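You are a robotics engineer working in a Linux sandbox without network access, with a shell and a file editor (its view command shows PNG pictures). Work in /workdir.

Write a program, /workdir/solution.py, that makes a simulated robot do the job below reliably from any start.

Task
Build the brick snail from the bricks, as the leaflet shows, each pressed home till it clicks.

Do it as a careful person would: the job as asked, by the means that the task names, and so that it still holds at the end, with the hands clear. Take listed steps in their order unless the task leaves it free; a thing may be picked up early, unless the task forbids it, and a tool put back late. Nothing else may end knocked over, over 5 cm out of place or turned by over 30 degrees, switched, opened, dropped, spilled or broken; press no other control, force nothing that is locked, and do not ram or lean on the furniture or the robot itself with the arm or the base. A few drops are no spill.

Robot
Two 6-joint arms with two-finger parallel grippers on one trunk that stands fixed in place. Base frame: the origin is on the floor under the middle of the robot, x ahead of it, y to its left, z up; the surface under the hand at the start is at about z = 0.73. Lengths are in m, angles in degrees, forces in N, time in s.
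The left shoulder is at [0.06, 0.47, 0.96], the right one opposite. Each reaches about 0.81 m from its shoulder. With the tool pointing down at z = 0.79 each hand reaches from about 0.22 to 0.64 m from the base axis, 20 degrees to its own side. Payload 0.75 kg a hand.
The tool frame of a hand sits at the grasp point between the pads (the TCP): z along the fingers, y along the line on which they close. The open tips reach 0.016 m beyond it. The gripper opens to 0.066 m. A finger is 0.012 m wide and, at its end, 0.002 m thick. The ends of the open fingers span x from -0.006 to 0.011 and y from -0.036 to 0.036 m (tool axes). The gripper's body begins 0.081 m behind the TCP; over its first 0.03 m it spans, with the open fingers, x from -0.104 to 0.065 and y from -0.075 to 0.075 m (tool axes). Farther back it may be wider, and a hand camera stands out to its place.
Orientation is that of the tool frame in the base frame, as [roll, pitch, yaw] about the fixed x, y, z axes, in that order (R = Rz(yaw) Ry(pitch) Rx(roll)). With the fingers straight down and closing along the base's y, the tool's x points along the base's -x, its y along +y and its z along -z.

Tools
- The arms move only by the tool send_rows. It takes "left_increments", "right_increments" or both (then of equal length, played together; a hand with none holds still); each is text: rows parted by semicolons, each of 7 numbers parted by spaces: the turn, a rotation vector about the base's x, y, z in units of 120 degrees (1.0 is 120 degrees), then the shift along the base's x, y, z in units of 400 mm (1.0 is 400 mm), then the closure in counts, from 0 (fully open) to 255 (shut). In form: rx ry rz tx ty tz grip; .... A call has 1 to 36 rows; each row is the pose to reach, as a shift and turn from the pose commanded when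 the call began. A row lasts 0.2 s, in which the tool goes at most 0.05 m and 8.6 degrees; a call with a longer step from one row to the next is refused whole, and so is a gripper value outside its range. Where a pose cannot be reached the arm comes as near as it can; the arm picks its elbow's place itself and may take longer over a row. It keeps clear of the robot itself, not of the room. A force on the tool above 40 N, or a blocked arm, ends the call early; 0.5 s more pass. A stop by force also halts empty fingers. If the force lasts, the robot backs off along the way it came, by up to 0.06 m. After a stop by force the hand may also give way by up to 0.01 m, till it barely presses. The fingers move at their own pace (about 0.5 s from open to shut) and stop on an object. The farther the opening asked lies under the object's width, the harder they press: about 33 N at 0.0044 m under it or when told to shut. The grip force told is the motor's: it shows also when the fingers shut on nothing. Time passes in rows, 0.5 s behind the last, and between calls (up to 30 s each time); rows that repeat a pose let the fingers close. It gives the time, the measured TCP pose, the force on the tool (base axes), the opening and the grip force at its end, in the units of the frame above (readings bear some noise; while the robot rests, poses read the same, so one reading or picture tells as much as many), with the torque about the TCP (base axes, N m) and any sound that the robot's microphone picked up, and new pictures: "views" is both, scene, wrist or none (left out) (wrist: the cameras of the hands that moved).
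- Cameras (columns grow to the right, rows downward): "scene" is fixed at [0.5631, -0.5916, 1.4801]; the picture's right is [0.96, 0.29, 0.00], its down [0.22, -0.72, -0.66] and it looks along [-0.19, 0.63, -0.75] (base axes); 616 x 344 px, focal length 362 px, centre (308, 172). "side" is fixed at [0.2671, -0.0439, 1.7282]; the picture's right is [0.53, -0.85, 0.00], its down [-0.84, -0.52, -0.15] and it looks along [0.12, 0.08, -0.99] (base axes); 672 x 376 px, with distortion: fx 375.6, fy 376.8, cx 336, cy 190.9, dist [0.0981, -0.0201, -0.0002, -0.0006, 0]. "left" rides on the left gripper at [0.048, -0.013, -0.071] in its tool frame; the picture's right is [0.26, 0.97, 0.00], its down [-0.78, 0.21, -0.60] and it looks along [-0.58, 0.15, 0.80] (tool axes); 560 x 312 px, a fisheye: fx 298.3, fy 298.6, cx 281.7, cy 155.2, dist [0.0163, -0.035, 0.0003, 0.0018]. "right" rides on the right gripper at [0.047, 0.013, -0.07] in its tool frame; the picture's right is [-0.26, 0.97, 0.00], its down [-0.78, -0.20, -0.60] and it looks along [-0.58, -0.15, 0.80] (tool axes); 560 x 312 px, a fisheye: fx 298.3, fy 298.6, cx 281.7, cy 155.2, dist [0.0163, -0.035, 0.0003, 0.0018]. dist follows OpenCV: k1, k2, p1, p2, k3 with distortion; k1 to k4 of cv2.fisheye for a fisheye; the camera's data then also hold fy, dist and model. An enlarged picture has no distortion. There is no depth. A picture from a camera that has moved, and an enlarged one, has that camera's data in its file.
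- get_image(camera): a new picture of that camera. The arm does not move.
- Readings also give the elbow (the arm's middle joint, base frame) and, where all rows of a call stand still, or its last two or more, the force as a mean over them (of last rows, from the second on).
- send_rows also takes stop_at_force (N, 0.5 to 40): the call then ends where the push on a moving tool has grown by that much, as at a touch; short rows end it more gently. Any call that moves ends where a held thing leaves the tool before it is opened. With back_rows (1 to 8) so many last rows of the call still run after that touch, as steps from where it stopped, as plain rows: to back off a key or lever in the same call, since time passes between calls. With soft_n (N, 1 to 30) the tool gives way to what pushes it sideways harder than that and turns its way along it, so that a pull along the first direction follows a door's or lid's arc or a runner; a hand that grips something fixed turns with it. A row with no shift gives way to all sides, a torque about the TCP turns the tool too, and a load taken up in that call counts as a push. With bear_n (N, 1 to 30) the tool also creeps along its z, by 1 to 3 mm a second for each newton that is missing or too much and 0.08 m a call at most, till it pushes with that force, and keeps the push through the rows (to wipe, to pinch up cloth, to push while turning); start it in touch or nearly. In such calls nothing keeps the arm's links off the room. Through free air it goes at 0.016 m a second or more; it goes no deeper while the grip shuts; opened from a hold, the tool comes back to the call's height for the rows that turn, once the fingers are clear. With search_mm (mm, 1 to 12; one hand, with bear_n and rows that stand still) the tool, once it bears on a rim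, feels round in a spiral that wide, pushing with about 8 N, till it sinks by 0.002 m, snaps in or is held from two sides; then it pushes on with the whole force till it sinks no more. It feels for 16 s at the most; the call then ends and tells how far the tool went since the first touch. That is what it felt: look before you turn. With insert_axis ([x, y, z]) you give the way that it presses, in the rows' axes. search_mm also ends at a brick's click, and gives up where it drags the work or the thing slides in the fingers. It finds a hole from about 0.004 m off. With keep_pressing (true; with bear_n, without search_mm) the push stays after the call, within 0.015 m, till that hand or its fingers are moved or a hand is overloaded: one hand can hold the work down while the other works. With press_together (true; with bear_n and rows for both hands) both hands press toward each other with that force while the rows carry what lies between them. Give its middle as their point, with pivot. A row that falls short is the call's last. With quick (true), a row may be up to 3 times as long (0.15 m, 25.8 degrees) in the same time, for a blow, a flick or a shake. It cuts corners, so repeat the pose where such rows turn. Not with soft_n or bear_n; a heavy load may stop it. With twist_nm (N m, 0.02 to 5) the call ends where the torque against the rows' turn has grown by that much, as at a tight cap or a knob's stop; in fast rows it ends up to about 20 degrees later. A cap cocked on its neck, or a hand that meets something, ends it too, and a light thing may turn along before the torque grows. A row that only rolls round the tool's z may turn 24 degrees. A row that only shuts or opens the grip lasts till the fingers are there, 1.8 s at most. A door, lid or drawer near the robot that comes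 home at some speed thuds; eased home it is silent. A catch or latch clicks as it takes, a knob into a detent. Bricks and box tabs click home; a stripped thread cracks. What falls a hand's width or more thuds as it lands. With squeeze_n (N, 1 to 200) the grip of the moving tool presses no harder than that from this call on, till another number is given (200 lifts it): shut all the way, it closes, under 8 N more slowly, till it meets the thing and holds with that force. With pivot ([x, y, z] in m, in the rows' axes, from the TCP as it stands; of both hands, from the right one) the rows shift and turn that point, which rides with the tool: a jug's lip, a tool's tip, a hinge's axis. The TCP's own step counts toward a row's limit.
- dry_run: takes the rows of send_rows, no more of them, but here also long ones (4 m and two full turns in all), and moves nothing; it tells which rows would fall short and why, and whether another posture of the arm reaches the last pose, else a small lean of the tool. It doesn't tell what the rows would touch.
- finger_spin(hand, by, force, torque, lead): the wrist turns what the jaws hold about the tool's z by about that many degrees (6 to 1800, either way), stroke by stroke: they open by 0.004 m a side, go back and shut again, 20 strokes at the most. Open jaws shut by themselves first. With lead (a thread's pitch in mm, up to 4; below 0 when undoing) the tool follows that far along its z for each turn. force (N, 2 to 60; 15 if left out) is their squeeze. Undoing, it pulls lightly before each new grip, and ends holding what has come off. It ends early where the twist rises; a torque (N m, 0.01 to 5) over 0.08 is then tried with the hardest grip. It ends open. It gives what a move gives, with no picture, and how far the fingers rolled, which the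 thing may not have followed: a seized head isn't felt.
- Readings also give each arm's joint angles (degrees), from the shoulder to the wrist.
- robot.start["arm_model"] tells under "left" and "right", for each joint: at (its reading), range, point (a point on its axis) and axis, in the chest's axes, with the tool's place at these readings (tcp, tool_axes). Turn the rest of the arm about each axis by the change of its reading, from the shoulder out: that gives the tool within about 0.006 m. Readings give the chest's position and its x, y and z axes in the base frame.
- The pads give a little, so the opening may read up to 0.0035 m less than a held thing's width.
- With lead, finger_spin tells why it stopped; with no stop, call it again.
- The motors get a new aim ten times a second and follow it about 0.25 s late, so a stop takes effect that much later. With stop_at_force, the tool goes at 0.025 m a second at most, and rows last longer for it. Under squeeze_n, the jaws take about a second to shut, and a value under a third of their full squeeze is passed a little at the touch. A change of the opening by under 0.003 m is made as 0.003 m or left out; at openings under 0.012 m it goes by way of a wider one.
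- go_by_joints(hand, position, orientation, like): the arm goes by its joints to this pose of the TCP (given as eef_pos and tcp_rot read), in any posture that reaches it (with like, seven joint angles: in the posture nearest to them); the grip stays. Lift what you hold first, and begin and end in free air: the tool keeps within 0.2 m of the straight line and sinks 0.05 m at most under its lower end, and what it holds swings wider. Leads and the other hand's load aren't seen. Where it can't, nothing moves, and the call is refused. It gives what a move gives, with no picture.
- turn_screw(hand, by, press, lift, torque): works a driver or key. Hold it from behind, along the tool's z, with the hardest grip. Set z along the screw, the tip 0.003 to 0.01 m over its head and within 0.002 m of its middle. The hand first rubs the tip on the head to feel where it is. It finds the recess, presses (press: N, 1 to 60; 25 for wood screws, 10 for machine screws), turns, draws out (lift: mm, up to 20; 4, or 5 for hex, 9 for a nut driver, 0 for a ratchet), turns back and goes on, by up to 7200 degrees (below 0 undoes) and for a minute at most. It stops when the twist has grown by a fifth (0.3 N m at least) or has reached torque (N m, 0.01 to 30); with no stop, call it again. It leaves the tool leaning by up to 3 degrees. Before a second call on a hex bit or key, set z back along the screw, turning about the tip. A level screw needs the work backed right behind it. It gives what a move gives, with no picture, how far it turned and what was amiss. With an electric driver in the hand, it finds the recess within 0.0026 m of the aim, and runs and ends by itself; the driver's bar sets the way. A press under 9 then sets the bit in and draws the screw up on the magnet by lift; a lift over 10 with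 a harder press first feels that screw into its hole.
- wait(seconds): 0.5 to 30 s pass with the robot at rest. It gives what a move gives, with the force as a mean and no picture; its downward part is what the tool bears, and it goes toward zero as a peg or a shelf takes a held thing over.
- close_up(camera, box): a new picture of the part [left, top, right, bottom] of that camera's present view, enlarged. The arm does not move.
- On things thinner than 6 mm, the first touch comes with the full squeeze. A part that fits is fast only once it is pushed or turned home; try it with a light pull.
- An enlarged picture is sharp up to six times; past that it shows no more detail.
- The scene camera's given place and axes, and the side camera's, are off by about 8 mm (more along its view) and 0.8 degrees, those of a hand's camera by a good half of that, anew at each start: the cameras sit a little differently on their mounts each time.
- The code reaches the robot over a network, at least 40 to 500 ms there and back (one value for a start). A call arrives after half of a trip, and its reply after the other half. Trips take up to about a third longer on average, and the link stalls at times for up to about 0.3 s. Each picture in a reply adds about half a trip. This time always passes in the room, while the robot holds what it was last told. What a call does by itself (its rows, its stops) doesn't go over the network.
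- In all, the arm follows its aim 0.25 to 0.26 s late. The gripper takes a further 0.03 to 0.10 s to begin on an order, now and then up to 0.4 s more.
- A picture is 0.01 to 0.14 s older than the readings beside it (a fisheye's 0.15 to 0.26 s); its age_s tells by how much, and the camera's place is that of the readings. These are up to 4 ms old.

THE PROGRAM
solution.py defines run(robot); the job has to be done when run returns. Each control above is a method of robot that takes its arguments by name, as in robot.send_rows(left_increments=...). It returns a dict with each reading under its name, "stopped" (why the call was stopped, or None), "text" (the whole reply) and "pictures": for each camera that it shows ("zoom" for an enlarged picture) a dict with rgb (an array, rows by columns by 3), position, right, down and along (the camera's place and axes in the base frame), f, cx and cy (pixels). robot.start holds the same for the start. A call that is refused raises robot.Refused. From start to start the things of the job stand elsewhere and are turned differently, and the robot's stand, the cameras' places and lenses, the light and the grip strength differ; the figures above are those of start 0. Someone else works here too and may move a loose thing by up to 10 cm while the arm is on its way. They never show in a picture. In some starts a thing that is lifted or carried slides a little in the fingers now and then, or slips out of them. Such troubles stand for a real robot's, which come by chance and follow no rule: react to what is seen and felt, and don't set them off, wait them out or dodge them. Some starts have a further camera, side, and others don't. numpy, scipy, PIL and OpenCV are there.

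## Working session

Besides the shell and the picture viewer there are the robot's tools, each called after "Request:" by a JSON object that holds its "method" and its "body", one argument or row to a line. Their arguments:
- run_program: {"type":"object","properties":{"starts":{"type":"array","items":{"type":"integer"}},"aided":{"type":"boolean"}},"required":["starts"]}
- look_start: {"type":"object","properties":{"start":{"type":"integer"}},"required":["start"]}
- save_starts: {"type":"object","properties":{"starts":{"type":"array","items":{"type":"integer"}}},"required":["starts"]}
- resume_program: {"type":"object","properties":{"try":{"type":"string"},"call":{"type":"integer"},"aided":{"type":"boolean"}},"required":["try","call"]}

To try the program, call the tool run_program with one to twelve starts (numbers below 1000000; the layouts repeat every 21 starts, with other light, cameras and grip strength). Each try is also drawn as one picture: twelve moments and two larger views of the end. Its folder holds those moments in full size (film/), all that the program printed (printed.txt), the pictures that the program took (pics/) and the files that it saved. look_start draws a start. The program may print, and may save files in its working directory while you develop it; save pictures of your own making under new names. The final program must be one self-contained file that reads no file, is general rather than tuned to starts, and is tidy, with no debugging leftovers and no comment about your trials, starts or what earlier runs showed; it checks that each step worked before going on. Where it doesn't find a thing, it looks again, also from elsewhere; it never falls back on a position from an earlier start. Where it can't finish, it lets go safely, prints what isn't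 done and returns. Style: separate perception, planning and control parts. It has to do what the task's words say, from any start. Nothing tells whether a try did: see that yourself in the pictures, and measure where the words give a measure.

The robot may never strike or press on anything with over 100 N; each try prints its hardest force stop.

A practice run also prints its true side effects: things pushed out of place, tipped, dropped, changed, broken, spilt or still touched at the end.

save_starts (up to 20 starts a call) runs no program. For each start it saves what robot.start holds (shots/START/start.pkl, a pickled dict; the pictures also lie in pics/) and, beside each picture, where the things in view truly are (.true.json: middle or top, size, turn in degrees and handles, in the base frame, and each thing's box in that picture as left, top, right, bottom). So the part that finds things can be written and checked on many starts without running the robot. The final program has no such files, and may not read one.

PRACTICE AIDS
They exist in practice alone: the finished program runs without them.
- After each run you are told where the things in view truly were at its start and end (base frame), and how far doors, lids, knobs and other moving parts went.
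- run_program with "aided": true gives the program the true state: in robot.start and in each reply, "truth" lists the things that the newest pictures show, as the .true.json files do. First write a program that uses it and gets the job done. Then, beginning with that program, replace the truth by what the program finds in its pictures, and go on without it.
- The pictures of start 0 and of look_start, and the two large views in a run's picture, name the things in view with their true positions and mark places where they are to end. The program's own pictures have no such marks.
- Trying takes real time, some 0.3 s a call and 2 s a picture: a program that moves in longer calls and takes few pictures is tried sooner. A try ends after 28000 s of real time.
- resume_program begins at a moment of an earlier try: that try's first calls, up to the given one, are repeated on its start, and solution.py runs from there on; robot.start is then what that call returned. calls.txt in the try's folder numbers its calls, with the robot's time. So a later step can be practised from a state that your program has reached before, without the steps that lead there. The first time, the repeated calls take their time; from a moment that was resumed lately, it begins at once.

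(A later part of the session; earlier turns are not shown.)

```bash
cd /workdir; cat src/f_kinematics.py src/g_plans.py
```

```text
# ======================================================================================
# Planning: the arm's kinematics.
# ======================================================================================

class Chain:
    """One arm: waist, shoulder, elbow and a wrist of three axes that meet in a point."""

    def __init__(self, model, chest):
        used = [k for k, axis in enumerate(model["axis"]) if norm(axis) > 0.5]
        self.used = used
        self.limits = np.array(model["range"])[used] * DEG
        points = apply(chest, np.array(model["point"])[used])
        self.shoulder = points[1]
        self.hand = np.sign(model["axis"][0][2])
        self.upper = norm(points[2] - points[1])
        self.fore = norm(points[4] - points[2])
        self.tool = norm(apply(chest, model["tcp"]) - points[4])
        upper = points[2] - points[1]
        self.crook = np.arctan2(norm(upper[:2]), upper[2]) - model["at"][1] * DEG

    def links(self, q):
        """The elbow's place, the wrist's place and the tool's pose."""
        plane = turn(UP * self.hand * q[0])
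        elbow = self.shoulder + self.upper * plane @ (np.sin(q[1] + self.crook), 0, np.cos(q[1] + self.crook))
        fore = plane @ turn((0, q[1] + q[2], 0))
        wrist = elbow + self.fore * fore[:, 2]
        axes = fore @ turn(UP * self.hand * q[3]) @ turn((0, q[4], 0)) @ turn(UP * self.hand * q[5])
        return elbow, wrist, pose(axes, wrist + self.tool * axes[:, 2])

    def forward(self, q):
        return self.links(q)[2]

    def stretch(self, frame):
        """How far the wrist is from the shoulder when the tool is at `frame`."""
        return norm(frame[:3, 3] - self.tool * frame[:3, 2] - self.shoulder)

    def solve(self, frame):
        """The joint angles for a tool pose, elbow up. Out of reach, the arm is stretched toward it."""
        reach = frame[:3, 3] - self.tool * frame[:3, 2] - self.shoulder
        span = norm(reach)
        bearing = np.arctan2(reach[1], reach[0])
        inner, bend = np.arccos(np.clip([
            (self.upper ** 2 + span ** 2 - self.fore ** 2) / (2 * self.upper * span),
            (span ** 2 - self.upper ** 2 - self.fore ** 2) / (2 * self.upper * self.fore)], -1, 1))
        lean = np.arctan2(norm(reach[:2]), reach[2]) - inner
        rest = (turn(UP * bearing) @ turn((0, lean + bend, 0))).T @ frame[:3, :3]
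        return np.array([self.hand * bearing, lean - self.crook, bend + self.crook,
                         self.hand * np.arctan2(rest[1, 2], rest[0, 2]), np.arccos(np.clip(rest[2, 2], -1, 1)),
                         self.hand * np.arctan2(rest[2, 1], -rest[2, 0])])

    def jacobian(self, q):
        here = self.forward(q)
        return np.array([difference(self.forward(q + 1e-4 * step), here) / 1e-4 for step in np.eye(6)]).T


# ======================================================================================
# Planning: grasps, free spots and the plate's place.
# ======================================================================================

DOWN = pose(turn((0, np.pi, 0)))
GRIP_DEPTH = 11.5 * MM
STUD_SPAN = PITCH + 2 * STUD_OUTER
FULL_OPENING = 66 * MM
PICK_REACH, SEAT_REACH = 0.59, 0.56
AMPLE, SCANT = 7 * MM, 1.5 * MM

Column = namedtuple("Column", "pose half top")
Grasp = namedtuple("Grasp", "cost tool opening")


def column_of(kind, frame):
    """The upright box that a part takes up."""
    corners = apply(frame, np.r_[kind.corners, kind.studs])
    across = unit(max(frame[:2, :3].T, key=norm))
    footprint = flat_pose(0, 0, 0, np.arctan2(across[1], across[0]))
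    inside = apply(inverse(footprint), corners)
    low, high = inside.min(0), inside.max(0)
    return Column(footprint @ shift(*(low + high)[:2] / 2), (high - low)[:2] / 2, high[2])


def level_gaps(points, column):
    outside = np.abs(apply(inverse(column.pose), points)[..., :2]) - column.half
    return np.linalg.norm(np.maximum(outside, 0), axis=-1) + np.minimum(outside.max(-1), 0)


def clearance(points, columns):
    """How near the points come to the columns. Height above a column counts as room."""
    return min([np.maximum(level_gaps(points, c), 2 * (points[..., 2] - c.top)).min() for c in columns], default=1.0)


def hand_points(opening):
    """Points on the fingers, the camera and the front of the gripper's body, in the tool's frame."""
    finger = [(share * (6 + 0.34 * min(h, 56)), side * (2.5 + 0.43 * min(h, 56)), 16 - h)
              for h in (0, 4, 8, 12, 18, 26, 36, 46, 56, 66, 76) for share in (-1, -0.5, 0, 0.5, 1) for side in (0, 1)]
    body = [(x, y, -81) for x in (-65, -32, 0, 32, 65) for y in (-75, -50, -25, 0, 25, 50, 75)]
    body += [(x, y, -81) for x in (-104, -85) for y in (-20, 20)] + [(x, y, -62) for x in (40, 60) for y in (-25, 0, 25)]
    return np.concatenate([*on_fingers(MM * np.array(finger), opening), MM * np.array(body)])


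class Layout:
    """What is known of the things on the table."""

    def __init__(self, ground, plate):
        self.ground, self.plate = ground, plate
        self.loose, self.built = [], []

    def model(self):
        return PLATE.alone + [(brick.kind, brick.pose) for brick in self.built]

    def missing(self):
        return [place for place in LEAFLET if place not in self.built]

    def columns(self, but=(), near=None, within=0.2):
        parts = [(piece.kind, piece.pose) for piece in self.loose + [self.plate] if piece not in but]
        parts += [(brick.kind, self.plate.pose @ brick.pose) for brick in self.built]
        return [column_of(kind, at) for kind, at in parts if near is None or apart(at, near) < within + kind.half[0]]


def within_reach(chain, tool, reach=PICK_REACH):
    q = chain.solve(tool)
    return chain.stretch(tool) < reach and ((q > chain.limits[:, 0] + 8 * DEG) & (q < chain.limits[:, 1] - 8 * DEG)).all()


def holds(kind, for_building):
    """Ways to take an upright part: (cost, the tool's pose in the part's frame, width between the pads)."""
    if kind is PLATE:
        places = [(i * PITCH, j * PITCH) for i in range(-5, 6) for j in (-2, 0, 2)]
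        for (x, y), quarter, lean in itertools.product(places, range(4), (0, -15, 15, -25, 25)):
            tips = flat_pose(x, y, PLATE_HEIGHT + 1 * MM, quarter * np.pi / 2) @ pose(turn((0, lean * DEG, 0)))
            yield 8 * np.hypot(x, y) + abs(lean) / 15, tips @ shift(z=FINGER_TIP) @ DOWN, STUD_SPAN
        return
    crosswise = kind is TWO or (kind is THREE and not for_building)
    yaws = range(0, 360, 15 if kind is ROUND else 90 if crosswise else 180)
    leans = [(0, 0)] if for_building else itertools.product(range(-40, 41, 5), (0, -10, 10, -20, 20))
    for yaw, (lean, sideways) in itertools.product(yaws, leans):
        length, width = kind.half if yaw % 180 == 0 else kind.half[::-1]
        spare = min(max(length - 16 * MM, 0), 6 * MM if for_building else np.inf)
        for along in {0, -spare, spare}:
            depth = GRIP_DEPTH if for_building else 10 * MM if sideways else 8 * MM + abs(lean) * 0.08 * MM
            tips = shift(-3 * MM if kind is SLOPE else 0) @ flat_pose(0, 0, depth, yaw * DEG) @ shift(along)
            tool = tips @ pose(turn((0, lean * DEG, 0)) @ turn((sideways * DEG, 0, 0))) @ shift(z=FINGER_TIP) @ DOWN
            cost = (lean / 25) ** 2 + abs(sideways) / 4 + 40 * abs(along)
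            yield cost, tool, 2 * width + abs(sideways) * 0.2 * MM


def rate_hold(chain, layout, tool, width, columns, margins=(8 * MM, 5 * MM, 3 * MM)):
    """The cost of bringing the open hand to this pose, and the best opening for it."""
    outward = unit((tool[:3, 3] - chain.shoulder)[:2])
    if tool[:2, 2] @ outward < -0.1 or not within_reach(chain, tool):
        return np.inf, 0.0
    safety, opening = -1.0, 0.0
    for margin in margins:
        trial = min(width + 2 * margin, FULL_OPENING)
        room = min(clearance(apply(tool, hand_points(trial)), columns), (trial - width) / 2)
        safety, opening = max((safety, opening), (room, trial))
        if room >= margin - 1e-6:
            break
    if safety < SCANT:
        return np.inf, 0.0
    squeeze = max(AMPLE - safety, 0) / (3 * MM)
    brush = max(AMPLE - clearance(apply(tool, hand_points(opening)), layout.ground.tall), 0) / (6 * MM)
    strain = max(chain.stretch(tool) - 0.55, 0) / 0.04
    return squeeze ** 2 + brush ** 2 + strain ** 2 + abs(chain.solve(tool)[5]) / 8, opening


def grasps(chain, layout, piece, for_building=False):
    """All ways in which this arm can take a piece, the best first."""
    columns = layout.columns([piece], piece.pose)
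    margins = (2.4 * MM,) if piece.kind is PLATE else (8 * MM, 5 * MM, 3 * MM)
    found = []
    for cost, hold, width in sorted(holds(piece.kind, for_building), key=lambda option: option[0]):
        if found and cost > found[0].cost + 2 and piece.kind is not PLATE:
            break
        extra, opening = rate_hold(chain, layout, piece.pose @ hold, width, columns, margins)
        if extra < np.inf:
            found = sorted(found + [Grasp(cost + extra, hold, opening)], key=lambda grasp: grasp.cost)
    return found


def seatings(chain, layout, place, hold):
    """The poses, in the plate's frame, in which a brick so held can be set on its place, with costs, the best first."""
    found = []
    for twin in place.kind.twins(24):
        target = place.pose @ twin
        closing = (target @ hold)[:3, 1]
        across_the_wall = abs(closing[0 if place.kind is ROUND else 1]) > 0.99
        tool = layout.plate.pose @ target @ hold
        if across_the_wall and within_reach(chain, tool):
            found.append((abs(chain.solve(tool)[5]) / 8 + 100 * apart(target @ hold, shift(*footing(place))), target))
    return sorted(found, key=lambda option: option[0])


def building_grasp(chain, layout, piece, place):
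    """The best grasp with which the piece can go straight to its place, if there is a good one."""
    options = [grasp._replace(cost=grasp.cost + cost) for grasp in grasps(chain, layout, piece, for_building=True)
               for cost, _ in seatings(chain, layout, place, grasp.tool)]
    return min(options, key=lambda grasp: grasp.cost, default=None)


def free_spots(builder, layout, piece, keep_off=()):
    """Spots where the building arm can take a brick up again, the best first, with their costs."""
    spots = layout.ground.spots(30 * MM + piece.kind.half[0])
    span = np.linalg.norm(spots[:, :2] - builder.shoulder[:2], axis=1)
    room = np.min([level_gaps(spots, column) for column in layout.columns([piece]) + list(keep_off)], axis=0)
    room -= norm(piece.kind.half)
    beside_tall = np.min([level_gaps(spots, column) for column in layout.ground.tall] + [np.ones(len(spots))], axis=0)
    costs = (np.maximum(30 * MM - room, 0) / (10 * MM)) ** 2 + (np.maximum(span - 0.53, 0) / 0.03) ** 2
    costs += 4 * np.linalg.norm(spots[:, :2] - piece.pose[:2, 3], axis=1)
    good = np.flatnonzero((room > 8 * MM) & (span < PICK_REACH - 0.02) & (span > 0.25) & (beside_tall > 60 * MM))
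    return [(costs[k], spots[k]) for k in good[np.argsort(costs[good])]]


def best_put_down(chain, builder, layout, piece, hold, opening, keep_off=()):
    """Where this arm best sets down a brick that it holds so: (cost, the brick's pose or None)."""
    best = np.inf, None
    for cost, spot in free_spots(builder, layout, piece, keep_off):
        if cost > best[0]:
            break
        if norm((spot - chain.shoulder)[:2]) > PICK_REACH + chain.tool * norm(hold[:2, 2]) + 0.02:
            continue
        columns = layout.columns([piece], shift(*spot))
        for yaw in range(0, 360, 20):
            target = flat_pose(*spot, yaw * DEG)
            extra, _ = rate_hold(chain, layout, target @ hold, opening - 10 * MM, columns, (5 * MM,))
            if cost + extra < best[0]:
                again = holds(piece.kind, for_building=True)
                extra += min(c + rate_hold(builder, layout, target @ h, w, columns)[0] for c, h, w in again)
                best = min(best, (cost + extra, target), key=lambda option: option[0])
    return best


def plan_relay(chains, builder, layout, piece, keep_off=()):
    """The arm and the grasp with which a brick is best moved to a free spot, or None."""
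    best = np.inf, None
    for chain in chains:
        tried = set()
        for grasp in grasps(chain, layout, piece):
            lean = round(norm(grasp.tool[:2, 2]), 1)
            if grasp.cost < best[0] and lean not in tried:
                tried.add(lean)
                cost, _ = best_put_down(chain, builder, layout, piece, grasp.tool, grasp.opening, keep_off)
                best = min(best, (grasp.cost + cost, (chain, grasp)), key=lambda option: option[0])
    return best[1]


def farthest_seat(chain, plate, places):
    """The longest stretch that the arm needs for these places, with the plate at this pose."""
    return max(chain.stretch(plate @ place.pose @ shift(z=GRIP_DEPTH + FINGER_TIP + 10 * MM) @ DOWN) for place in places)


def sweep(start, goal):
    """Columns over the ground that the plate covers on its way."""
    step = difference(goal, start)
    return [Column(nudged(start, share * step), PLATE.half, TABLE + PLATE_HEIGHT) for share in np.linspace(0, 1, 6)]


def in_the_way(layout, goal):
    path = sweep(layout.plate.pose, goal)
    outlines = [apply(piece.pose, piece.kind.corners) for piece in layout.loose]
    return [piece for piece, corners in zip(layout.loose, outlines)
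            if min(level_gaps(corners, column).min() for column in path) < 12 * MM]


def plan_site(chains, layout):
    """The arm that builds, and the plate's pose now and for building; a bare plate has no front or back."""
    options = []
    ticks = np.arange(-14, 15) * 15 * MM
    outline = box_corners((*-PLATE.half, 0), (*PLATE.half, 0))
    for chain, twin in itertools.product(chains, [np.eye(4)] if layout.built else PLATE.twins()):
        start = layout.plate.pose @ twin
        out_of_reach = sum(apart(piece.pose, shift(*chain.shoulder)) > PICK_REACH - 0.02 for piece in layout.loose)
        if farthest_seat(chain, start, layout.missing()) < SEAT_REACH:
            options.append((0.3 * out_of_reach, chain, start, start))
        for yaw in np.arange(-60, 61, 15) * DEG:
            turned = nudged(start, np.r_[0, 0, 0, UP * yaw])
            wrists = np.array([(turned @ place.pose)[:3, 3] for place in layout.missing()])
            wrists += UP * (GRIP_DEPTH + FINGER_TIP + 10 * MM + chain.tool) - chain.shoulder
            moves = np.array(list(itertools.product(ticks, ticks, [0])))
            spans = np.linalg.norm(wrists + moves[:, None], axis=2).max(1)
            on_table = layout.ground.room(apply(turned, outline) + moves[:, None]).min(1) > 15 * MM
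            for move in moves[on_table & (spans < SEAT_REACH - 0.012) & (spans > SEAT_REACH - 0.06)]:
                options.append((0.3 * out_of_reach + 1 + 12 * norm(move) + abs(yaw), chain, start, shift(*move) @ turned))
    best = np.inf, None
    for cost, chain, start, goal in sorted(options, key=lambda option: option[0]):
        if cost > best[0]:
            break
        if goal is not start:
            cost += len(in_the_way(layout, goal @ inverse(start) @ layout.plate.pose))
            if clearance(apply(goal, outline), layout.ground.tall) < 30 * MM:
                continue
        best = min(best, (cost, (chain, start, goal)), key=lambda option: option[0])
    return best[1]


def passing_height(layout, start, goal, points, but=()):
    """The height at which the TCP takes these points of the hand and its load clear over all on the way."""
    relative = np.concatenate([points @ frame[:3, :3].T for frame in (start, goal)])
    radius = np.linalg.norm(relative[:, :2], axis=1)
    path = np.linspace(start[:3, 3], goal[:3, 3], 40)
    height = TABLE + BRICK_HEIGHT + STUD_HEIGHT - relative[:, 2].min()
    for column in layout.columns(but) + layout.ground.tall:
        near = radius > level_gaps(path, column).min() - 20 * MM
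        if near.any():
            height = max(height, column.top - relative[near, 2].min())
    return height + 14 * MM


def open_side(layout, place):
    """The direction, in the plate's frame, that leads away from a place's neighbours in its layer."""
    offsets = [place.pose[:3, 3] - brick.pose[:3, 3] for brick in layout.built]
    beside = [offset for offset in offsets if abs(offset[2]) < 1 * MM]
    return unit(min(beside, key=norm)) if beside else np.array([1.0, 0, 0])
```

```bash
cd /workdir; cat src/h_arm.py src/i_hand.py
```

```text
# ======================================================================================
# Control: one arm, its gripper and its camera.
# ======================================================================================

STIFFNESS = np.array([43.0, 265.0, 190.0, 10.0, 37.0, 10.4])
BIAS_SPREAD = np.array([1.5, 1.5, 1.5, 2.5, 2.5, 2.5]) * DEG
HAND_VIEW = [80, 0, 480, 222]


class Setback(Exception):
    """A step did not work out, and the table has to be looked over again."""


class Give:
    """How far soft joints trail their aims: by their sag, by the play that friction leaves, and by a local trim."""

    def __init__(self, chain):
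        self.chain, self.trim = chain, np.zeros(6)
        self.terms = np.tile([0.0, 1.0], (6, 1))
        self.doubt = np.tile(np.diag([0.25 * DEG, 0.5]) ** 2, (6, 1, 1))

    def _usual(self, q):
        reach = norm((self.chain.links(q)[1] - self.chain.shoulder)[:2])
        return DEG * np.array([[0, -0.05 - 2.75 * reach, -0.31, 0, 0, 0],
                               [0.12, 0.15 + 1.4 * reach, 0.12 + 0.7 * reach, 0.1, 0.16, 0.1]])

    def sag(self, q):
        return self._usual(q)[0] + self.terms[:, 0] + self.trim

    def play(self, q):
        return self._usual(q)[1] * np.maximum(self.terms[:, 1], 0.3)

    def learn(self, aim, q, travel):
        """Takes in where the joints came to rest after they have moved by `travel` through free air."""
        if self.chain.stretch(self.chain.forward(q)) > SEAT_REACH:
            return
        sag, play = self._usual(q)
        for k in np.flatnonzero((np.abs(travel) > 0.5 * DEG) & (np.abs(travel) < 15 * DEG)):
            row, doubt = np.array([1, np.sign(travel[k]) * play[k]]), self.doubt[k]
            gain = doubt @ row / (row @ doubt @ row + (0.25 * DEG) ** 2)
            self.terms[k] += gain * np.clip(aim[k] - q[k] - sag[k] - row @ self.terms[k], -0.8 * DEG, 0.8 * DEG)
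            self.doubt[k] = doubt - np.outer(gain, row @ doubt) + np.diag([0.02 * DEG, 0.02]) ** 2

    def correct(self, shortfall, gain):
        trim = self.trim + gain * shortfall
        self.trim = trim * min(1, 0.7 * DEG / (np.abs(trim).max() + 1e-9))


class Arm:
    """`tool` is where the hand truly is, as far as known: the reading, corrected by `bias`.

    `aim` is what the soft joints were last told.
    """

    def __init__(self, robot, side):
        self.robot, self.side = robot, side
        start = robot.start
        chest = pose(np.array(start["chest axes"]).T, start["chest position"])
        self.chain = Chain(start["arm_model"][side], chest)
        self.bias, self.doubt = np.zeros(6), np.diag(BIAS_SPREAD ** 2)
        self.give = Give(self.chain)
        self.closure, self.sounds = 0, ""
        self._note(start)
        self.aim = self.joints + self.give.sag(self.joints)
        self.looked_from = self.joints
        self.mount = inverse(self.chain.forward(self.joints)) @ View(start["pictures"][side]).frame

    def _note(self, reply):
        self.reply = reply #D
        axes = Rotation.from_euler("xyz", reply[self.side + "_tcp_rot"], degrees=True).as_matrix()
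        self.joints = self.chain.solve(pose(axes, reply[self.side + "_eef_pos"]))
        self.opening = reply[self.side + "_gripper_width"]
        self.squeeze = reply[self.side + "_grip_force"]

    def _listen(self, reply):
        lines = reply.get("text", "").splitlines()
        self.sounds += "".join(line for line in lines if line.startswith("heard"))
        [log('      SOUND', line) for line in lines if line.startswith("heard")] #D
        return reply

    @property
    def tool(self):
        return self.chain.forward(self.joints + self.bias)

    def _joints_for(self, frame):
        return self.chain.solve(frame) - self.bias

    def _send(self, aims):
        """Plays joint aims as rows. Returns why the call was stopped, if it was."""
        for first in range(0, len(aims), 36):
            origin = self.chain.forward(self.aim)
            steps = [difference(self.chain.forward(q), origin) for q in aims[first:first + 36]]
            rows = [" ".join(f"{v:.6f}" for v in np.r_[s[3:] / (120 * DEG), s[:3] / 0.4]) for s in steps]
            text = ";".join(f"{row} {self.closure}" for row in rows)
            reply = self._listen(self.robot.send_rows(**{self.side + "_increments": text}, views="none"))
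            self._note(reply)
            self.aim = aims[first:first + 36][-1]
            if reply["stopped"]:
                log('      STOPPED', reply["stopped"]) #D
                self.aim = self.joints
                return reply["stopped"]
            [log('      TEXT', line) for line in reply['text'].splitlines() if ':' not in line[:24] and not line.startswith('heard') and 'joints allow' not in line] #D
        return None

    def _line(self, start, end, pace):
        """Joint aims that take the TCP along a straight line, easing in and out."""
        a, b = self.chain.forward(start), self.chain.forward(end)
        effort = max(norm(b[:3, 3] - a[:3, 3]) / 0.045, np.abs(end - start).max() / (12 * DEG), 1e-6)
        count = int(np.ceil(1.3 * effort / pace))
        while True:
            shares = np.arange(count + 1) / count
            shares = 0.5 * (shares + 0.5 - 0.5 * np.cos(np.pi * shares))
            frames = [pose(self.chain.forward(start + s * (end - start))[:3, :3], a[:3, 3] + s * (b - a)[:3, 3])
                      for s in shares]
            aims = [self.chain.solve(frame) for frame in frames]
            frames = [self.chain.forward(q) for q in aims]
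            steps = np.array([difference(*pair) for pair in zip(frames[1:], frames)])
            if max(map(norm, steps[:, :3])) < 0.048 and max(map(norm, steps[:, 3:])) < 8.3 * DEG:
                return aims[1:]
            count += 1 + count // 6

    def go(self, *goals, pace=1.0, into_touch=False):
        """Moves the tool through these poses, leading each joint by its sag and its play."""
        if apart(goals[-1], self.tool) > 0.05:
            self.give.trim = np.zeros(6)
        aims, last, at = [], self.aim, self.joints
        for goal in goals:
            q = self._joints_for(goal)
            lag = np.clip((last - at - self.give.sag(at)) / self.give.play(at), -1, 1)
            lead = np.where(np.abs(q - at) > 0.04 * DEG, np.sign(q - at), lag)
            taut = at + self.give.sag(at) + lead * self.give.play(at)
            aims += self._line(last, taut, 1.0) + self._line(taut, q + self.give.sag(q) + lead * self.give.play(q), pace)
            last, at, travel = aims[-1], q, q - at
        stopped = self._send(aims)
        if stopped:
            raise Setback(f"the {self.side} arm was stopped: {stopped}")
        if not into_touch:
            self.give.learn(self.aim, self.joints, travel)
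        log('      go', fmt(difference(self.tool, goals[-1])), 't %.0f' % self.reply['time'], 'w', self.opening, self.reply[self.side + '_ft_force']) #D

    def settle(self, goal, tolerance, pace=1.0):
        """Comes down to a pose in free air, again if the joints fall short. Returns the miss."""
        for tries in range(3):
            self.go(*[raised(goal, 7 * MM)][:tries], goal, pace=pace)
            if self.miss(goal) < tolerance:
                break
            self.give.correct(self._joints_for(goal) - self.joints, 0.6)
        return self.miss(goal)

    def miss(self, goal):
        return norm(difference(goal, self.tool)[:3])

    def run_up(self, frame, away):
        """A pose a little above `frame` and toward `away`, from which every joint has to move to reach it."""
        q = self.chain.solve(frame)
        outward = unit((frame[:3, 3] - self.chain.shoulder) * (1, 1, 0))
        back = self.chain.solve(shift(*np.copysign(5 * MM, outward @ away) * outward + 7 * MM * UP) @ frame)
        sides = np.where(away @ self.chain.jacobian(q)[:3] < 0, -1, 1)
        return self.chain.forward(back + np.array([0.3 * sides[0], 0, 0, 0.45 * sides[3], 0, 0.5]) * DEG)

    def swoop(self, over, goal, touch, gain):
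        """Goes from a run-up to `over` and straight down toward `goal`; learns from where it lands.

        The tool is expected to be held up at the pose `touch` or under it.
        """
        middle, end = self._joints_for(over), self._joints_for(goal)
        lead = np.sign(middle - self.joints)
        lead[[1, 4]] = np.sign(end - middle)[[1, 4]]
        path = np.r_[np.linspace(self.joints, middle, 4), np.linspace(middle, end, 4)[1:]]
        if self._send(list(path + self.give.sag(end) + lead * self.give.play(end))):
            raise Setback("the arm was stopped on its way down")
        wanted = raised(touch, min(self.tool[2, 3] - touch[2, 3], 0))
        self.give.correct(self._joints_for(wanted) - self.joints, gain)

    def push(self, force):
        """Leans on what the tool touches, straight down, by loading each joint's spring in proportion."""
        torque = self.chain.jacobian(self.joints + self.bias)[2] * -force
        lead = self.give.play(self.joints) * np.clip(torque / 0.3, -1, 1)
        goal = self.joints + self.give.sag(self.joints) + torque / STIFFNESS + lead
        count = 2 + int(np.abs(goal - self.aim).max() / (0.6 * DEG))
        self._send(list(np.linspace(self.aim, goal, count)[1:]) + [goal])
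        log('      push', force, self.reply[self.side + '_ft_force'], 'xyz', self.tool[:3, 3] / MM, 'w', self.opening) #D

    def grip(self, opening):
        self.closure = int(np.clip(round(255 * (1 - opening / FULL_OPENING)), 0, 255))
        self._send([self.aim] * 2)

    def look(self):
        view = View(self._listen(self.robot.close_up(camera=self.side, box=HAND_VIEW))["pictures"]["zoom"])
        view.frame = self.tool @ self.mount
        block_fingers(view, self.mount, self.opening)
        moved = min(norm(self.joints - self.looked_from), 1)
        self.doubt = self.doubt + np.eye(6) * ((0.03 * DEG) ** 2 + (0.6 * DEG) ** 2 * moved)
        self.looked_from = self.joints
        return view

    def _sensitivity(self, place):
        """How a thing that is seen at this place moves with the bias of each joint."""
        jacobian = self.chain.jacobian(self.joints + self.bias)
        jacobian[:3] += np.cross(jacobian[3:].T, place - self.tool[:3, 3]).T
        return jacobian

    def measure(self, view, bodies, guess, unsure, slack, screens=()):
        """Fits a group that is near `guess`, with the covariance `unsure`, both in the base frame."""
        jacobian = self._sensitivity(guess[:3, 3])
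        axes = np.kron(np.eye(2), view.frame[:3, :3])
        stiffness = axes.T @ np.linalg.inv(jacobian @ self.doubt @ jacobian.T + unsure) @ axes
        seen = inverse(view.frame) @ guess
        return refine(view, bodies, seen, slack, (seen, stiffness), screens)

    def learn(self, view, fit, known, unsure):
        """Corrects the bias by a fit of something whose pose is `known` with the covariance `unsure`."""
        seen = view.frame @ fit.pose
        jacobian = self._sensitivity(seen[:3, 3])
        axes = np.kron(np.eye(2), view.frame[:3, :3])
        blur = axes @ np.linalg.inv(fit.information + np.eye(6)) @ axes.T
        blur += covariance(0.2 * MM, 0.2 * MM, 0.1 * DEG, 0.1 * DEG)
        gain = self.doubt @ jacobian.T @ np.linalg.inv(jacobian @ self.doubt @ jacobian.T + unsure + blur)
        self.bias = self.bias + gain @ difference(known, seen)
        self.doubt = self.doubt - gain @ jacobian @ self.doubt
        view.frame = self.tool @ self.mount


# ======================================================================================
# Control: taking, carrying and setting bricks.
# ======================================================================================

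GOOD_FIT = 0.56
HOVER, RESTING, HOME = 6.5 * MM, 4.2 * MM, 1.2 * MM


def offset_from(target, brick, kind):
    """How far the worst stud of a brick is off to the side of its target, and how high the brick stands."""
    relative = inverse(target) @ brick
    return np.linalg.norm((apply(relative, kind.sockets) - kind.sockets)[:, :2], axis=1).max(), relative[2, 3]


class Hand(Arm):
    """An arm at work on the layout. `load` is the piece in its fingers, `held` that piece's pose in the tool."""

    def __init__(self, robot, side):
        super().__init__(robot, side)
        self.layout = self.load = self.held = None
        self.has_bearings = False
        outward = np.sign(self.chain.shoulder[1])
        self.ready = flat_pose(0.3, 0.42 * outward, 0.98, 0) @ DOWN
        self.parked = flat_pose(0.06, 0.47 * outward, 0.98, 70 * DEG * outward) @ shift(0.22) @ DOWN

    def travel(self, goal, pace=1.0):
        """Goes up, across and down to the goal, no higher than the things on the way call for."""
        points = hand_points(self.opening)
        if self.load:
            points = np.r_[points, apply(self.held, self.load.kind.corners)]
        start = self.tool
        height = passing_height(self.layout, start, goal, points)
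        way = [raised(frame, height - frame[2, 3]) for frame in (start, goal) if height > frame[2, 3]]
        self.go(*way, goal, pace=pace)
        self.check_load()

    def check_load(self):
        if self.load and self.opening < 8 * MM:
            raise Setback(f"the {self.load} is not in the hand")

    def stand_by(self):
        if self.miss(self.ready) > 0.03:
            self.go(raised(self.tool, max(0.87 - self.tool[2, 3], 0)), self.ready)

    def park(self):
        if self.miss(self.parked) > 0.03:
            self.stand_by()
            self.go(self.parked)

    def sight(self, view, bodies, guess, radius, screens=()):
        """Fits a level group within `radius` of the guess. Returns the fit if it is a good one."""
        kind = bodies[0][0]
        yaws = np.arange(-2, 3) * min(5 * DEG, 2 * MM / kind.half[0]) if radius > 10 * MM and kind.symmetry else [0]
        unsure = covariance(10 * MM, 0.5 * MM, 0.1 * DEG, 5 * DEG)
        for rise in (0, 6 * MM, -6 * MM):
            middle = raised(guess, rise)
            search = Search(view, apply(middle, UP * (kind.height + 2 * MM)), radius, norm(kind.half) + 25 * MM, 0.8 * MM)
            tries = [search.best(bodies, middle @ flat_pose(0, 0, 0, yaw), screens) for yaw in yaws]
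            fit = self.measure(view, bodies, max(tries, key=lambda found: found[0])[1], unsure, 3 * MM, screens)
            fit = self.measure(view, bodies, view.frame @ fit.pose, unsure, 1 * MM, screens)
            log('    sight', kind.form, kind.columns, 'rise', rise, '%.2f %.2f n%d' % (fit.score, fit.stud_score, fit.count), fmt(difference(view.frame @ fit.pose, guess))) #D
            if fit.score > GOOD_FIT and fit.count > 30:
                return fit
        save(draw(view, bodies, fit.pose), 'lost') #D
        return None

    def locate(self, piece, radius):
        """Looks for a piece and for what lies next to it, and notes where they are."""
        view = self.look()
        bodies = self.layout.model() if piece.kind is PLATE else piece.kind.alone
        fit = self.sight(view, bodies, piece.pose, radius)
        if not fit:
            raise Setback(f"the {piece} is not where it was seen")
        save(draw(view, bodies, fit.pose), 'locate') #D
        self.learn(view, fit, piece.pose, covariance(8 * MM, 0.3 * MM, 0.05 * DEG, 1.5 * DEG))
        found = levelled(view.frame @ fit.pose, piece.pose[2, 3])
        moved = found[:3, 3] - piece.pose[:3, 3]
        piece.pose = found
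        for other in self.layout.loose:
            if other is not piece and apart(other.pose, found) < norm(other.kind.half) + norm(piece.kind.half) + 30 * MM:
                other.pose = shift(*moved) @ other.pose

    def take_bearings(self):
        """Finds the camera's place on the hand and a first correction of the joints, over a brick."""
        self.stand_by()
        self.grip(FULL_OPENING)
        views = [self.look()]
        piece = min((piece for piece in self.layout.loose if piece.kind is not ROUND), default=self.layout.plate,
                    key=lambda piece: abs(apart(piece.pose, shift(*self.chain.shoulder)) - 0.42))
        outward = (piece.pose[:3, 3] - self.chain.shoulder)[:2]
        spot = self.chain.shoulder[:2] + unit(outward) * min(norm(outward), 0.55)
        for yaw in (25, -25, 0):
            self.travel(flat_pose(*spot, TABLE + 0.1, np.arctan2(*outward[::-1]) + yaw * DEG) @ DOWN)
            views.append(self.look())
        self.mount, score = fit_mount(views, self.mount, self.opening)
        log('  mount', score, self.mount[:3, 3]) #D
        self.locate(piece, 35 * MM)
        self.has_bearings = True

    def take(self, piece, grasp):
        """Brings the open fingers round a piece by sight and shuts them on it."""
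        self.grip(grasp.opening)
        self.travel(raised(piece.pose @ grasp.tool, 55 * MM))
        self.locate(piece, 28 * MM)
        self.go(raised(piece.pose @ grasp.tool, 24 * MM), pace=0.6)
        self.locate(piece, 6 * MM)
        goal = piece.pose @ grasp.tool
        self.settle(raised(goal, 17 * MM), 2 * MM)
        if self.settle(goal, 2.2 * MM, pace=0.4) > 3.5 * MM:
            raise Setback(f"the fingers do not get down to the {piece}")
        seen = inverse(self.tool) @ piece.pose
        self.grip(0)
        log('    shut', self.opening, self.squeeze) #D
        self.load, self.held = piece, between_the_pads(seen, piece.kind)
        self.check_load()

    def pick_up(self, piece, grasp):
        self.take(piece, grasp)
        self.layout.loose.remove(piece)
        self.go(raised(self.tool, 28 * MM), pace=0.5)
        self.check_load()
        self.see_load(self.look())

    def see_load(self, view):
        """Finds how the brick lies in the fingers; it may have slid."""
        fit = fit_held(view, self.load.kind, self.mount, self.held)
        log('    held %.2f n%d' % (fit.score, fit.count), fmt(difference(self.mount @ fit.pose, self.held))) #D
        if fit.score < 0.5:
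            save(draw(view, self.load.kind.alone, fit.pose), 'badheld') #D
            raise Setback(f"the {self.load} does not lie right in the hand")
        self.held = self.mount @ fit.pose
        return fit

    def let_go(self):
        """Opens a little, so as not to touch anything else, and draws the fingers out upward."""
        margin = 4.5 * MM if self.load.kind is PLATE else 9 * MM
        self.grip(self.opening + margin)
        self.load = None
        self.go(raised(self.tool, 30 * MM), pace=0.5)

    def put_down(self, target):
        """Sets the brick on the table, level, and lets go once the table carries it."""
        piece = self.load
        self.travel(raised(target, 30 * MM) @ inverse(self.held))
        self.see_load(self.look())
        for depth in (3 * MM, 6 * MM, 10 * MM):
            goal = raised(target, -depth) @ inverse(self.held)
            self.go(goal, pace=0.3, into_touch=True)
            if self.tool[2, 3] > goal[2, 3] + 1.8 * MM:
                break
        piece.pose = levelled(self.tool @ self.held)
        self.layout.loose.append(piece)
        self.let_go()

    def slide_plate(self, goal):
        """Pinches the plate by its studs and slides it over the table."""
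        plate = self.layout.plate
        grasp = next((grasp for grasp in grasps(self.chain, self.layout, plate)
                      if within_reach(self.chain, goal @ grasp.tool)
                      and abs(self.chain.solve(goal @ grasp.tool) - self.chain.solve(plate.pose @ grasp.tool))[5] < np.pi), None)
        if not grasp:
            raise Setback("the plate cannot be taken hold of")
        log('  plate grasp', grasp.cost, fmt(difference(grasp.tool, DOWN))) #D
        self.take(plate, grasp)
        self.go(raised(goal, 1 * MM) @ inverse(self.held), pace=0.3, into_touch=True)
        self.go(raised(goal, -1 * MM) @ inverse(self.held), into_touch=True)
        plate.pose = levelled(self.tool @ self.held)
        self.let_go()
        self.locate(plate, 20 * MM)

    def see_site(self, *radii):
        """Finds the held brick and the plate in one picture."""
        self.check_load()
        view, plate = self.look(), self.layout.plate
        held = self.see_load(view)
        screens = [(self.load.kind, held.pose)]
        fits = (self.sight(view, self.layout.model(), plate.pose, radius, screens) for radius in radii)
        fit = next(filter(None, fits), None)
        if not fit:
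            raise Setback("the plate is not where it was seen")
        save(draw(view, self.load.kind.alone, held.pose, draw(view, self.layout.model(), fit.pose, screens=screens), (255, 0, 255)), 'site') #D
        self.learn(view, fit, plate.pose, covariance(8 * MM, 0.3 * MM, 0.05 * DEG, 1.5 * DEG))
        plate.pose = view.frame @ fit.pose

    def offset(self, target):
        log('    REL', fmt(difference(inverse(self.layout.plate.pose) @ self.tool @ self.held, target))) #D
        return offset_from(self.layout.plate.pose @ target, self.tool @ self.held, self.load.kind)

    def press_home(self, target):
        """Presses on the brick where it has landed. Returns whether it is on its studs.

        A round brick stands on the overhang, which bears only a few newtons, so the force rises in small steps.
        """
        gentle = self.load.kind is ROUND
        for force in np.arange(2, 12, 1.5) if gentle else [min(1.1 * self.squeeze, 30)]:
            if not (gentle and "click" in self.sounds):
                self.push(force)
            if force > 4 or "click" in self.sounds:
                self.see_site(6 * MM, 28 * MM)
                sideways, height = self.offset(target)
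                if "click" in self.sounds or sideways > 0.7 * MM or height > RESTING - 0.6 * MM:
                    break
        if not gentle:
            self.push(0)
        return sideways < (1.2 if "click" in self.sounds else 0.6) * MM and height < RESTING - 0.6 * MM

    def set_brick(self, place):
        """Sets the held brick on its studs, trying until it finds them, and presses it home."""
        layout = self.layout
        targets = seatings(self.chain, layout, place, inverse(self.held))
        if not targets:
            raise Setback(f"the {self.load} cannot be set as it is held")
        target, away = targets[0][1], layout.plate.pose[:3, :3] @ open_side(layout, place)

        def tool_at(height):
            return layout.plate.pose @ raised(target, height) @ inverse(self.held)

        self.travel(raised(self.run_up(tool_at(HOVER), away), 27 * MM))
        self.see_site(28 * MM)
        lift = []
        for attempt in range(30):
            self.sounds = ""
            self.go(*lift, self.run_up(tool_at(HOVER), away), pace=0.4)
            self.see_site(6 * MM, 28 * MM)
            self.swoop(tool_at(HOVER), tool_at(2.2 * MM), tool_at(RESTING), max(0.6 - 0.1 * attempt, 0.35))
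            sideways, height = self.offset(target)
            if (sideways < 1.6 * MM or height < RESTING - 0.6 * MM) and self.press_home(target):
                log('  SET', place, 'attempts', attempt + 1, self.sounds) #D
                self.let_go()
                return
            lift = [raised(self.tool, 7 * MM)]
        raise Setback(f"the {self.load} does not find its studs")

    def press_from_above(self, place):
        """Presses on a brick's studs with the finger ends."""
        kind = place.kind
        self.grip(0 if kind is ROUND else PITCH - 2 * MM)
        top = self.layout.plate.pose @ place.pose @ shift(*kind.studs.mean(0)) @ shift(z=FINGER_TIP)
        goal = min((top @ twin @ DOWN for twin in (ROUND if kind is ROUND else FOUR).twins()),
                   key=lambda tool: norm(self.chain.solve(tool) - self.joints))
        self.go(raised(goal, 8 * MM))
        self.go(raised(goal, 6 * MM))
        self.go(goal, pace=0.2, into_touch=True)
        for force in (18, 24, 28):
            if "click" not in self.sounds:
                self.push(force)
        self.push(0)
        self.go(raised(self.tool, 25 * MM), pace=0.5)
```

```bash
cd /workdir; cat src/k_job.py dev/aid.py dev/dbg.py dev/lib.py dev/mk.sh dev/lg.sh dev/simplan.py
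```

```text
# ======================================================================================
# Control: the job.
# ======================================================================================

class Unfinished(Exception):
    """The job cannot go on."""


class Job:
    def __init__(self, robot):
        self.robot = robot
        self.hands = [Hand(robot, side) for side in ("left", "right")]
        self.chains = [hand.chain for hand in self.hands]
        self.layout = self.builder = None

    def use(self, chain):
        """Takes the other arm out of the way and returns the hand of this one, ready for work."""
        hand, other = sorted(self.hands, key=lambda hand: hand.chain is not chain)
        if other.miss(other.parked) > 0.03:
            other.stand_by()
        if hand.miss(hand.parked) < 0.03:
            hand.stand_by()
        if not hand.has_bearings:
            hand.take_bearings()
        return hand

    def look_over(self):
        for hand in self.hands:
            hand.park()
        self.layout = survey(self.robot, self.layout)
        for hand in self.hands:
            hand.layout = self.layout

    def relay(self, piece, keep_off=()):
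        """Moves a brick to a free spot where the building arm can take it."""
        plan = plan_relay(self.chains, self.builder, self.layout, piece, keep_off)
        if not plan:
            raise Setback(f"the {piece} cannot be taken where it lies")
        chain, grasp = plan
        hand = self.use(chain)
        log('RELAY', piece, piece.pose[:2, 3], hand.side, '%.2f' % grasp.cost, grasp.opening, 'lean', grasp.tool[:2, 2]) #D
        hand.pick_up(piece, grasp)
        _, target = best_put_down(chain, self.builder, self.layout, piece, inverse(hand.held), hand.opening + 10 * MM, keep_off)
        if target is None:
            raise Setback(f"there is no free spot for the {piece}")
        log('  to', target[:2, 3]) #D
        hand.put_down(target)

    def prepare_site(self):
        """Sees to it that one arm reaches all places that are still empty."""
        layout = self.layout
        for _ in range(3):
            if self.builder and farthest_seat(self.builder, layout.plate.pose, layout.missing()) < SEAT_REACH + 0.01:
                return
            site = plan_site(self.chains, layout)
            if not site:
                raise Unfinished("the plate cannot be brought within reach")
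            self.builder, layout.plate.pose, goal = site
            log('SITE', self.builder.shoulder, fmt(difference(goal, layout.plate.pose))) #D
            if goal is not layout.plate.pose:
                for piece in in_the_way(layout, goal):
                    self.relay(piece, sweep(layout.plate.pose, goal))
                self.use(self.builder).slide_plate(goal)

    def fetch(self, place):
        """Gets a brick for this place into the building hand."""
        layout = self.layout
        for _ in range(3):
            pieces = [piece for piece in layout.loose if piece.matches(place)]
            if not pieces:
                raise Setback(f"no loose {place} is to be seen")
            options = [(building_grasp(self.builder, layout, piece, place), piece) for piece in pieces]
            grasp, piece = min(options, key=lambda option: option[0].cost if option[0] else np.inf)
            if grasp:
                hand = self.use(self.builder)
                log('PICK', piece, piece.pose[:2, 3], '%.2f' % grasp.cost, grasp.opening) #D
                hand.pick_up(piece, grasp)
                return hand
            self.relay(piece)
        raise Setback(f"the {place} cannot be brought within reach")

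    def add(self, place):
        self.prepare_site()
        hand = self.fetch(place)
        hand.set_brick(place)
        self.layout.built.append(place)
        if "click" not in hand.sounds:
            hand.press_from_above(place)
            log('  TOP', hand.sounds) #D

    def recover(self):
        """Frees the hands without dropping anything, and looks the table over."""
        for hand in self.hands:
            if hand.load and hand.opening > 8 * MM and hand.load.kind is not PLATE:
                hand.go(raised(hand.tool, 15 * MM), pace=0.4)
                _, target = best_put_down(hand.chain, self.builder, self.layout, hand.load, inverse(hand.held), hand.opening + 10 * MM)
                hand.put_down(target)
            elif hand.load:
                hand.let_go()
        self.look_over()

    def build(self):
        self.look_over()
        for place in LEAFLET:
            log('=====', place); checkpoint(self) #D
            for _ in range(3):
                try:
                    self.add(place)
                    break
                except Setback as trouble:
                    log('SETBACK', trouble) #D
                    self.recover()
            else:
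                raise Unfinished(f"the {place} could not be set")


def run(robot):
    job = Job(robot)
    try:
        job.build()
    except (Unfinished, Setback) as trouble:
        print("Not finished:", trouble)
    for hand in job.hands:
        hand.stand_by()


def kind_of(name):
    if 'plate' in name: return PLATE
    if 'sloped' in name: return SLOPE
    if 'round' in name: return ROUND
    for k,v in (('by-two',TWO),('by-three',THREE),('by-four',FOUR)):
        if k in name: return v
def true_pose(t):
    return flat_pose(t['centre'][0],t['centre'][1],t['foot_top_z'][0],t['yaw']*DEG)
class Ground:
    def __init__(self,T):
        pts=np.array([t['centre'][:2] for t in T if kind_of(t['name'])])
        self.eq=ConvexHull(pts).equations
        self.tall=[Column(flat_pose(t['centre'][0]+.04,t['centre'][1],0,0),np.array([.075,.075]),.81) for t in T if 'sticker' in t['name']]
    def room(self,p): return .035-(p[...,:2]@self.eq[:,:2].T+self.eq[:,2]).max(-1)
    def spots(self,r):
        g=np.array([(x,y,TABLE) for x in np.arange(.2,.75,.015) for y in np.arange(-.45,.45,.015)])
        return g[self.room(g)>r]
def layout_from(T,old=None):
    P=true_pose([t for t in T if 'plate' in t['name']][0]);P[2,3]=TABLE
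    if old is not None: P=min((P@t for t in PLATE.twins()),key=lambda p:abs(wrap(yaw_of(p)-yaw_of(old.plate.pose))))
    L=old or Layout(Ground(T),None);L.plate=Piece('green',PLATE,P)
    L.loose=[Piece(t['name'].split()[0],kind_of(t['name']),levelled(true_pose(t))) for t in T if kind_of(t['name']) not in(None,PLATE) and t['foot_top_z'][0]<.733 and t.get('tilt',0)<10]
    return L
def survey(robot,old):
    T=robot.get_image(camera='side')['truth']
    if old: log('TRUTH',[(t['name'],t['centre'],t.get('tilt')) for t in T])
    return layout_from(T,old)
_run=run if 'run' in globals() else None
def run(robot):
    _run(robot)
    for cam in('side','scene'):
        log('END',[(t['name'],t['centre'],t.get('tilt')) for t in robot.get_image(camera=cam)['truth'] if t.get('tilt')])


import pickle, builtins, time
np.set_printoptions(precision=3,suppress=True,linewidth=220)
LOG=open('log.txt','w')
def log(*a): builtins.print(*a,file=LOG,flush=True)
def fmt(d): return '[%6.1f %6.1f %6.1f |%5.1f %5.1f %5.1f]'%(*(d[:3]/MM),*(d[3:]/DEG))
def draw(view,bodies,frame,img=None,col=(0,255,255),screens=()):
    if img is None: img=np.ascontiguousarray(view.rgb[...,::-1]).copy()
    e=edges_in_sight(view,bodies,frame,screens)
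    for p in view.project(apply(frame,e.point)):
        cv2.circle(img,tuple(np.rint(p*16).astype(int)),10,col,-1,cv2.LINE_AA,4)
    return img
N=[0]
def save(img,tag):
    N[0]+=1;cv2.imwrite('v%03d_%s.jpg'%(N[0],tag),img);log('      pic',N[0],tag)
def checkpoint(job):
    r=job.robot;state=dict(builder=job.chains.index(job.builder) if job.builder else None,
        hands=[{k:v for k,v in h.__dict__.items() if k in('bias','doubt','closure','aim','looked_from','mount','has_bearings')} for h in job.hands],gives=[(h.give.terms,h.give.doubt) for h in job.hands],
        plate=job.layout.plate.pose,loose=[(p.colour,KINDS_.index(p.kind),p.pose) for p in job.layout.loose],built=[LEAFLET.index(b) for b in job.layout.built])
    t=max(h.reply['time'] for h in job.hands);pickle.dump(state,open('ck_%06.1f.pkl'%t,'wb'));log('  checkpoint',t,*[h.give.terms[:,1] for h in job.hands],*[h.give.terms[:,0]/DEG for h in job.hands])
KINDS_=[TWO,THREE,FOUR,SLOPE,ROUND,PLATE]
def restore(robot,start_no,path):
    now=robot.start
    class R:
        start=pickle.load(open(f'/workdir/shots/{start_no%21}/start.pkl','rb'))
    job=Job(R);job.robot=robot;state=pickle.load(open(path,'rb'))
    for k,(h,d) in enumerate(zip(job.hands,state['hands'])):
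        d.pop('trim',None);h.__dict__.update(d);h.robot=robot;h._note(now)
        if 'gives' in state: h.give.terms,h.give.doubt=state['gives'][k]
    job.builder=None if state['builder'] is None else job.chains[state['builder']]
    L=survey(robot,None);L.plate.pose=state['plate'];L.built=[LEAFLET[k] for k in state['built']]
    L.loose=[Piece(c,KINDS_[k],p) for c,k,p in state['loose']];job.layout=L
    for h in job.hands: h.layout=L
    return job
import glob,sys,pickle,json,time,os
src=''.join(open(f).read() for f in sorted(glob.glob('/workdir/src/[a-y]_*.py')))
open('/tmp/_all.py','w').write(src)
exec(compile(src,'/tmp/_all.py','exec'))
sys.path.insert(0,'/workdir')
from dev.mont import mont
np.set_printoptions(precision=3,suppress=True,linewidth=200)
def log(*a): pass
def save(*a): pass
def kind_of(name):
    if 'plate' in name: return PLATE
    if 'sloped' in name: return SLOPE
    if 'round' in name: return ROUND
    for k,v in (('by-two',TWO),('by-three',THREE),('by-four',FOUR)):
        if k in name: return v
def true_pose(t):
    return flat_pose(t['centre'][0],t['centre'][1],t['foot_top_z'][0],t['yaw']*DEG)
def draw(view,bodies,frame,img=None,col=(0,255,255),screens=(),k=1):
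    if img is None: img=cv2.resize(np.ascontiguousarray(view.rgb[...,::-1]),None,fx=k,fy=k,interpolation=cv2.INTER_CUBIC)
    e=edges_in_sight(view,bodies,frame,screens)
    for p in view.project(apply(frame,e.point)):
        p=(p+.5)*k-.5
        cv2.circle(img,tuple(np.rint(p*16).astype(int)),14,col,-1,cv2.LINE_AA,4)
    return img
def fmt(d): return '[%6.1f %6.1f %6.1f | %5.1f %5.1f %5.1f]'%(*(d[:3]/MM),*(d[3:]/DEG))
from dev.plot import plot
BGR=dict(yellow=(0,190,240),red=(0,0,220),white=(200,200,200),blue=(220,60,0),black=(0,0,0),green=(60,160,40))
def draw_layout(L,title='',k=450,extra=()):
    im=np.full((int(.7*k),int(1.1*k),3),255,np.uint8)
    P=lambda p:np.rint(np.stack([(.58-p[...,1])*k,(.82-p[...,0])*k],-1)).astype(np.int32)
    g=np.array([(x,y,TABLE) for x in np.arange(.12,.82,.01) for y in np.arange(-.52,.58,.01)])
    for p in P(g[L.ground.room(g)>0]): cv2.circle(im,tuple(p),3,(225,240,245),-1)
    for y in(.47,-.47):
        for r in(.57,.70): cv2.circle(im,tuple(P(np.array([.06,y]))),int(r*k),(180,180,180),1)
    def box(c,col,th=-1):
        q=P(apply(c.pose,box_corners((*-c.half,0),(*c.half,0))))
        cv2.drawContours(im,[cv2.convexHull(q)],-1,col,th)
    for c in L.ground.tall: box(c,(90,90,90),1)
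    for p in [L.plate]+L.loose: box(column_of(p.kind,p.pose),BGR[p.colour])
    for b in L.built: box(column_of(b.kind,L.plate.pose@b.pose),BGR[b.colour])
    for c in extra: box(c,(255,0,255),1)
    cv2.putText(im,title,(5,15),0,.5,(0,0,0));return im
def load_pic(path):
    d=json.load(open(path[:-4]+'.json'));d['rgb']=cv2.imread(path)[...,::-1];return d
def nominal_mount(s,side):
    d=pickle.load(open(f'/workdir/shots/{s}/start.pkl','rb'))
    tool=pose(Rotation.from_euler('xyz',d[side+'_tcp_rot'],degrees=True).as_matrix(),d[side+'_eef_pos'])
    return inverse(tool)@View(d['pictures'][side]).frame
def draw_fingers(v,mount,opening,img=None,col=(0,255,255)):
    if img is None: img=np.ascontiguousarray(v.rgb[...,::-1]).copy()
    for p in v.project(finger_outline(v,mount,opening)[0]): cv2.circle(img,tuple(np.rint(p*16).astype(int)),16,col,-1,cv2.LINE_AA,4)
    return img
#!/bin/bash
# usage: mk.sh [extra files]  -> solution.py = sources + debug helpers + extras ; mk.sh final -> clean
cd /workdir
if [ "$1" = final ]; then cat src/[a-y]_*.py | grep -v '#D$' > solution.py; else cat src/[a-y]_*.py dev/dbg.py "$@" > solution.py; fi
python3 -m py_compile solution.py && echo built
#!/bin/bash
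# lg.sh run_folder [from-pattern] : compact log
grep -v "joints allow\|TRUTH\|checkpoint" /workdir/runs/$1/log.txt | sed 's/  */ /g' | cut -c1-${W:-150}
exec(open("/workdir/dev/lib.py").read());exec(open('/workdir/dev/aid.py').read())
ALL=pickle.load(open('/workdir/dev/layouts.pkl','rb'));d=pickle.load(open('/workdir/shots/0/start.pkl','rb'))
C=[Chain(d['arm_model'][s],shift(0,0,.96)) for s in('left','right')]
for s in map(int,sys.argv[1:]) if len(sys.argv)>1 else range(20):
    t0=time.time();L=layout_from(ALL[s]);site=plan_site(C,L);out=[]
    if not site: print(s,'NO SITE');continue
    b,L.plate.pose,goal=site;out.append('%s %s'%('LR'[C.index(b)],fmt(difference(goal,L.plate.pose))))
    def relay(p,keep=()):
        plan=plan_relay(C,b,L,p,keep)
        if not plan: out.append('FAIL-'+str(p));return False
        c,g=plan;cost,tg=best_put_down(c,b,L,p,g.tool,g.opening,keep);p.pose=tg;out.append('%s%.1f/%.1f'%('LR'[C.index(c)],g.cost,cost));return True
    if goal is not L.plate.pose:
        for p in in_the_way(L,goal): relay(p,sweep(L.plate.pose,goal))
        out.append('plate%d'%len(grasps(b,L,L.plate)));L.plate.pose=goal
    for place in LEAFLET:
        for k in range(3):
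            o=[(building_grasp(b,L,p,place),p) for p in L.loose if p.matches(place)]
            g,p=min(o,key=lambda o:o[0].cost if o[0] else 1e9)
            if g or not relay(p): break
        out.append('(%.1f)'%g.cost if g else 'NONE');L.loose.remove(p);L.built.append(place)
    print(s,' '.join(out),'%.0fs'%(time.time()-t0),flush=True)
```

```bash
cd /workdir; cat runs/022_start13/printed.txt | head; dev/lg.sh 022_start13 | grep -n "=====\|SETBACK\|SET \|SOUND" | tail -50
```

```text
Not finished: the black round could not be set
5:===== yellow 2x4 brick
41: SOUND heard: click
48: SET yellow 2x4 brick attempts 2 heard: click
50:===== yellow 2x4 brick
80: SOUND heard: click
87: SET yellow 2x4 brick attempts 2 heard: click
89:===== yellow 2x2 slope
134: SOUND heard: click
141: SET yellow 2x2 slope attempts 3 heard: click
143:===== red 2x3 brick
205: SOUND heard: click
212: SET red 2x3 brick attempts 3 heard: click
214:===== white 2x3 brick
253: SOUND heard: click
260: SET white 2x3 brick attempts 3 heard: click
262:===== yellow 2x2 brick
309: SOUND heard: click
316: SET yellow 2x2 brick attempts 2 heard: click
318:===== blue 2x4 brick
373: SOUND heard: click
380: SET blue 2x4 brick attempts 4 heard: click
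382:===== white 2x2 brick
416: SOUND heard: click
423: SET white 2x2 brick attempts 2 heard: click
425:===== red 2x2 slope
473:SETBACK the plate is not where it was seen
510: SOUND heard: click
517: SET red 2x2 slope attempts 2 heard: click
519:===== white 2x2 brick
552: SOUND heard: click
559: SET white 2x2 brick attempts 3 heard: click
561:===== red 2x2 slope
612: SOUND heard: click
619: SET red 2x2 slope attempts 2 heard: click
621:===== yellow 2x3 brick
636:SETBACK the fingers do not get down to the yellow 2x3 brick
689: SOUND heard: click
696: SET yellow 2x3 brick attempts 2 heard: click
698:===== black round
760: SOUND heard: pop
798:SETBACK the plate is not where it was seen
827:SETBACK the plate is not where it was seen
951: SOUND heard: click
1039:SETBACK the plate is not where it was seen
```

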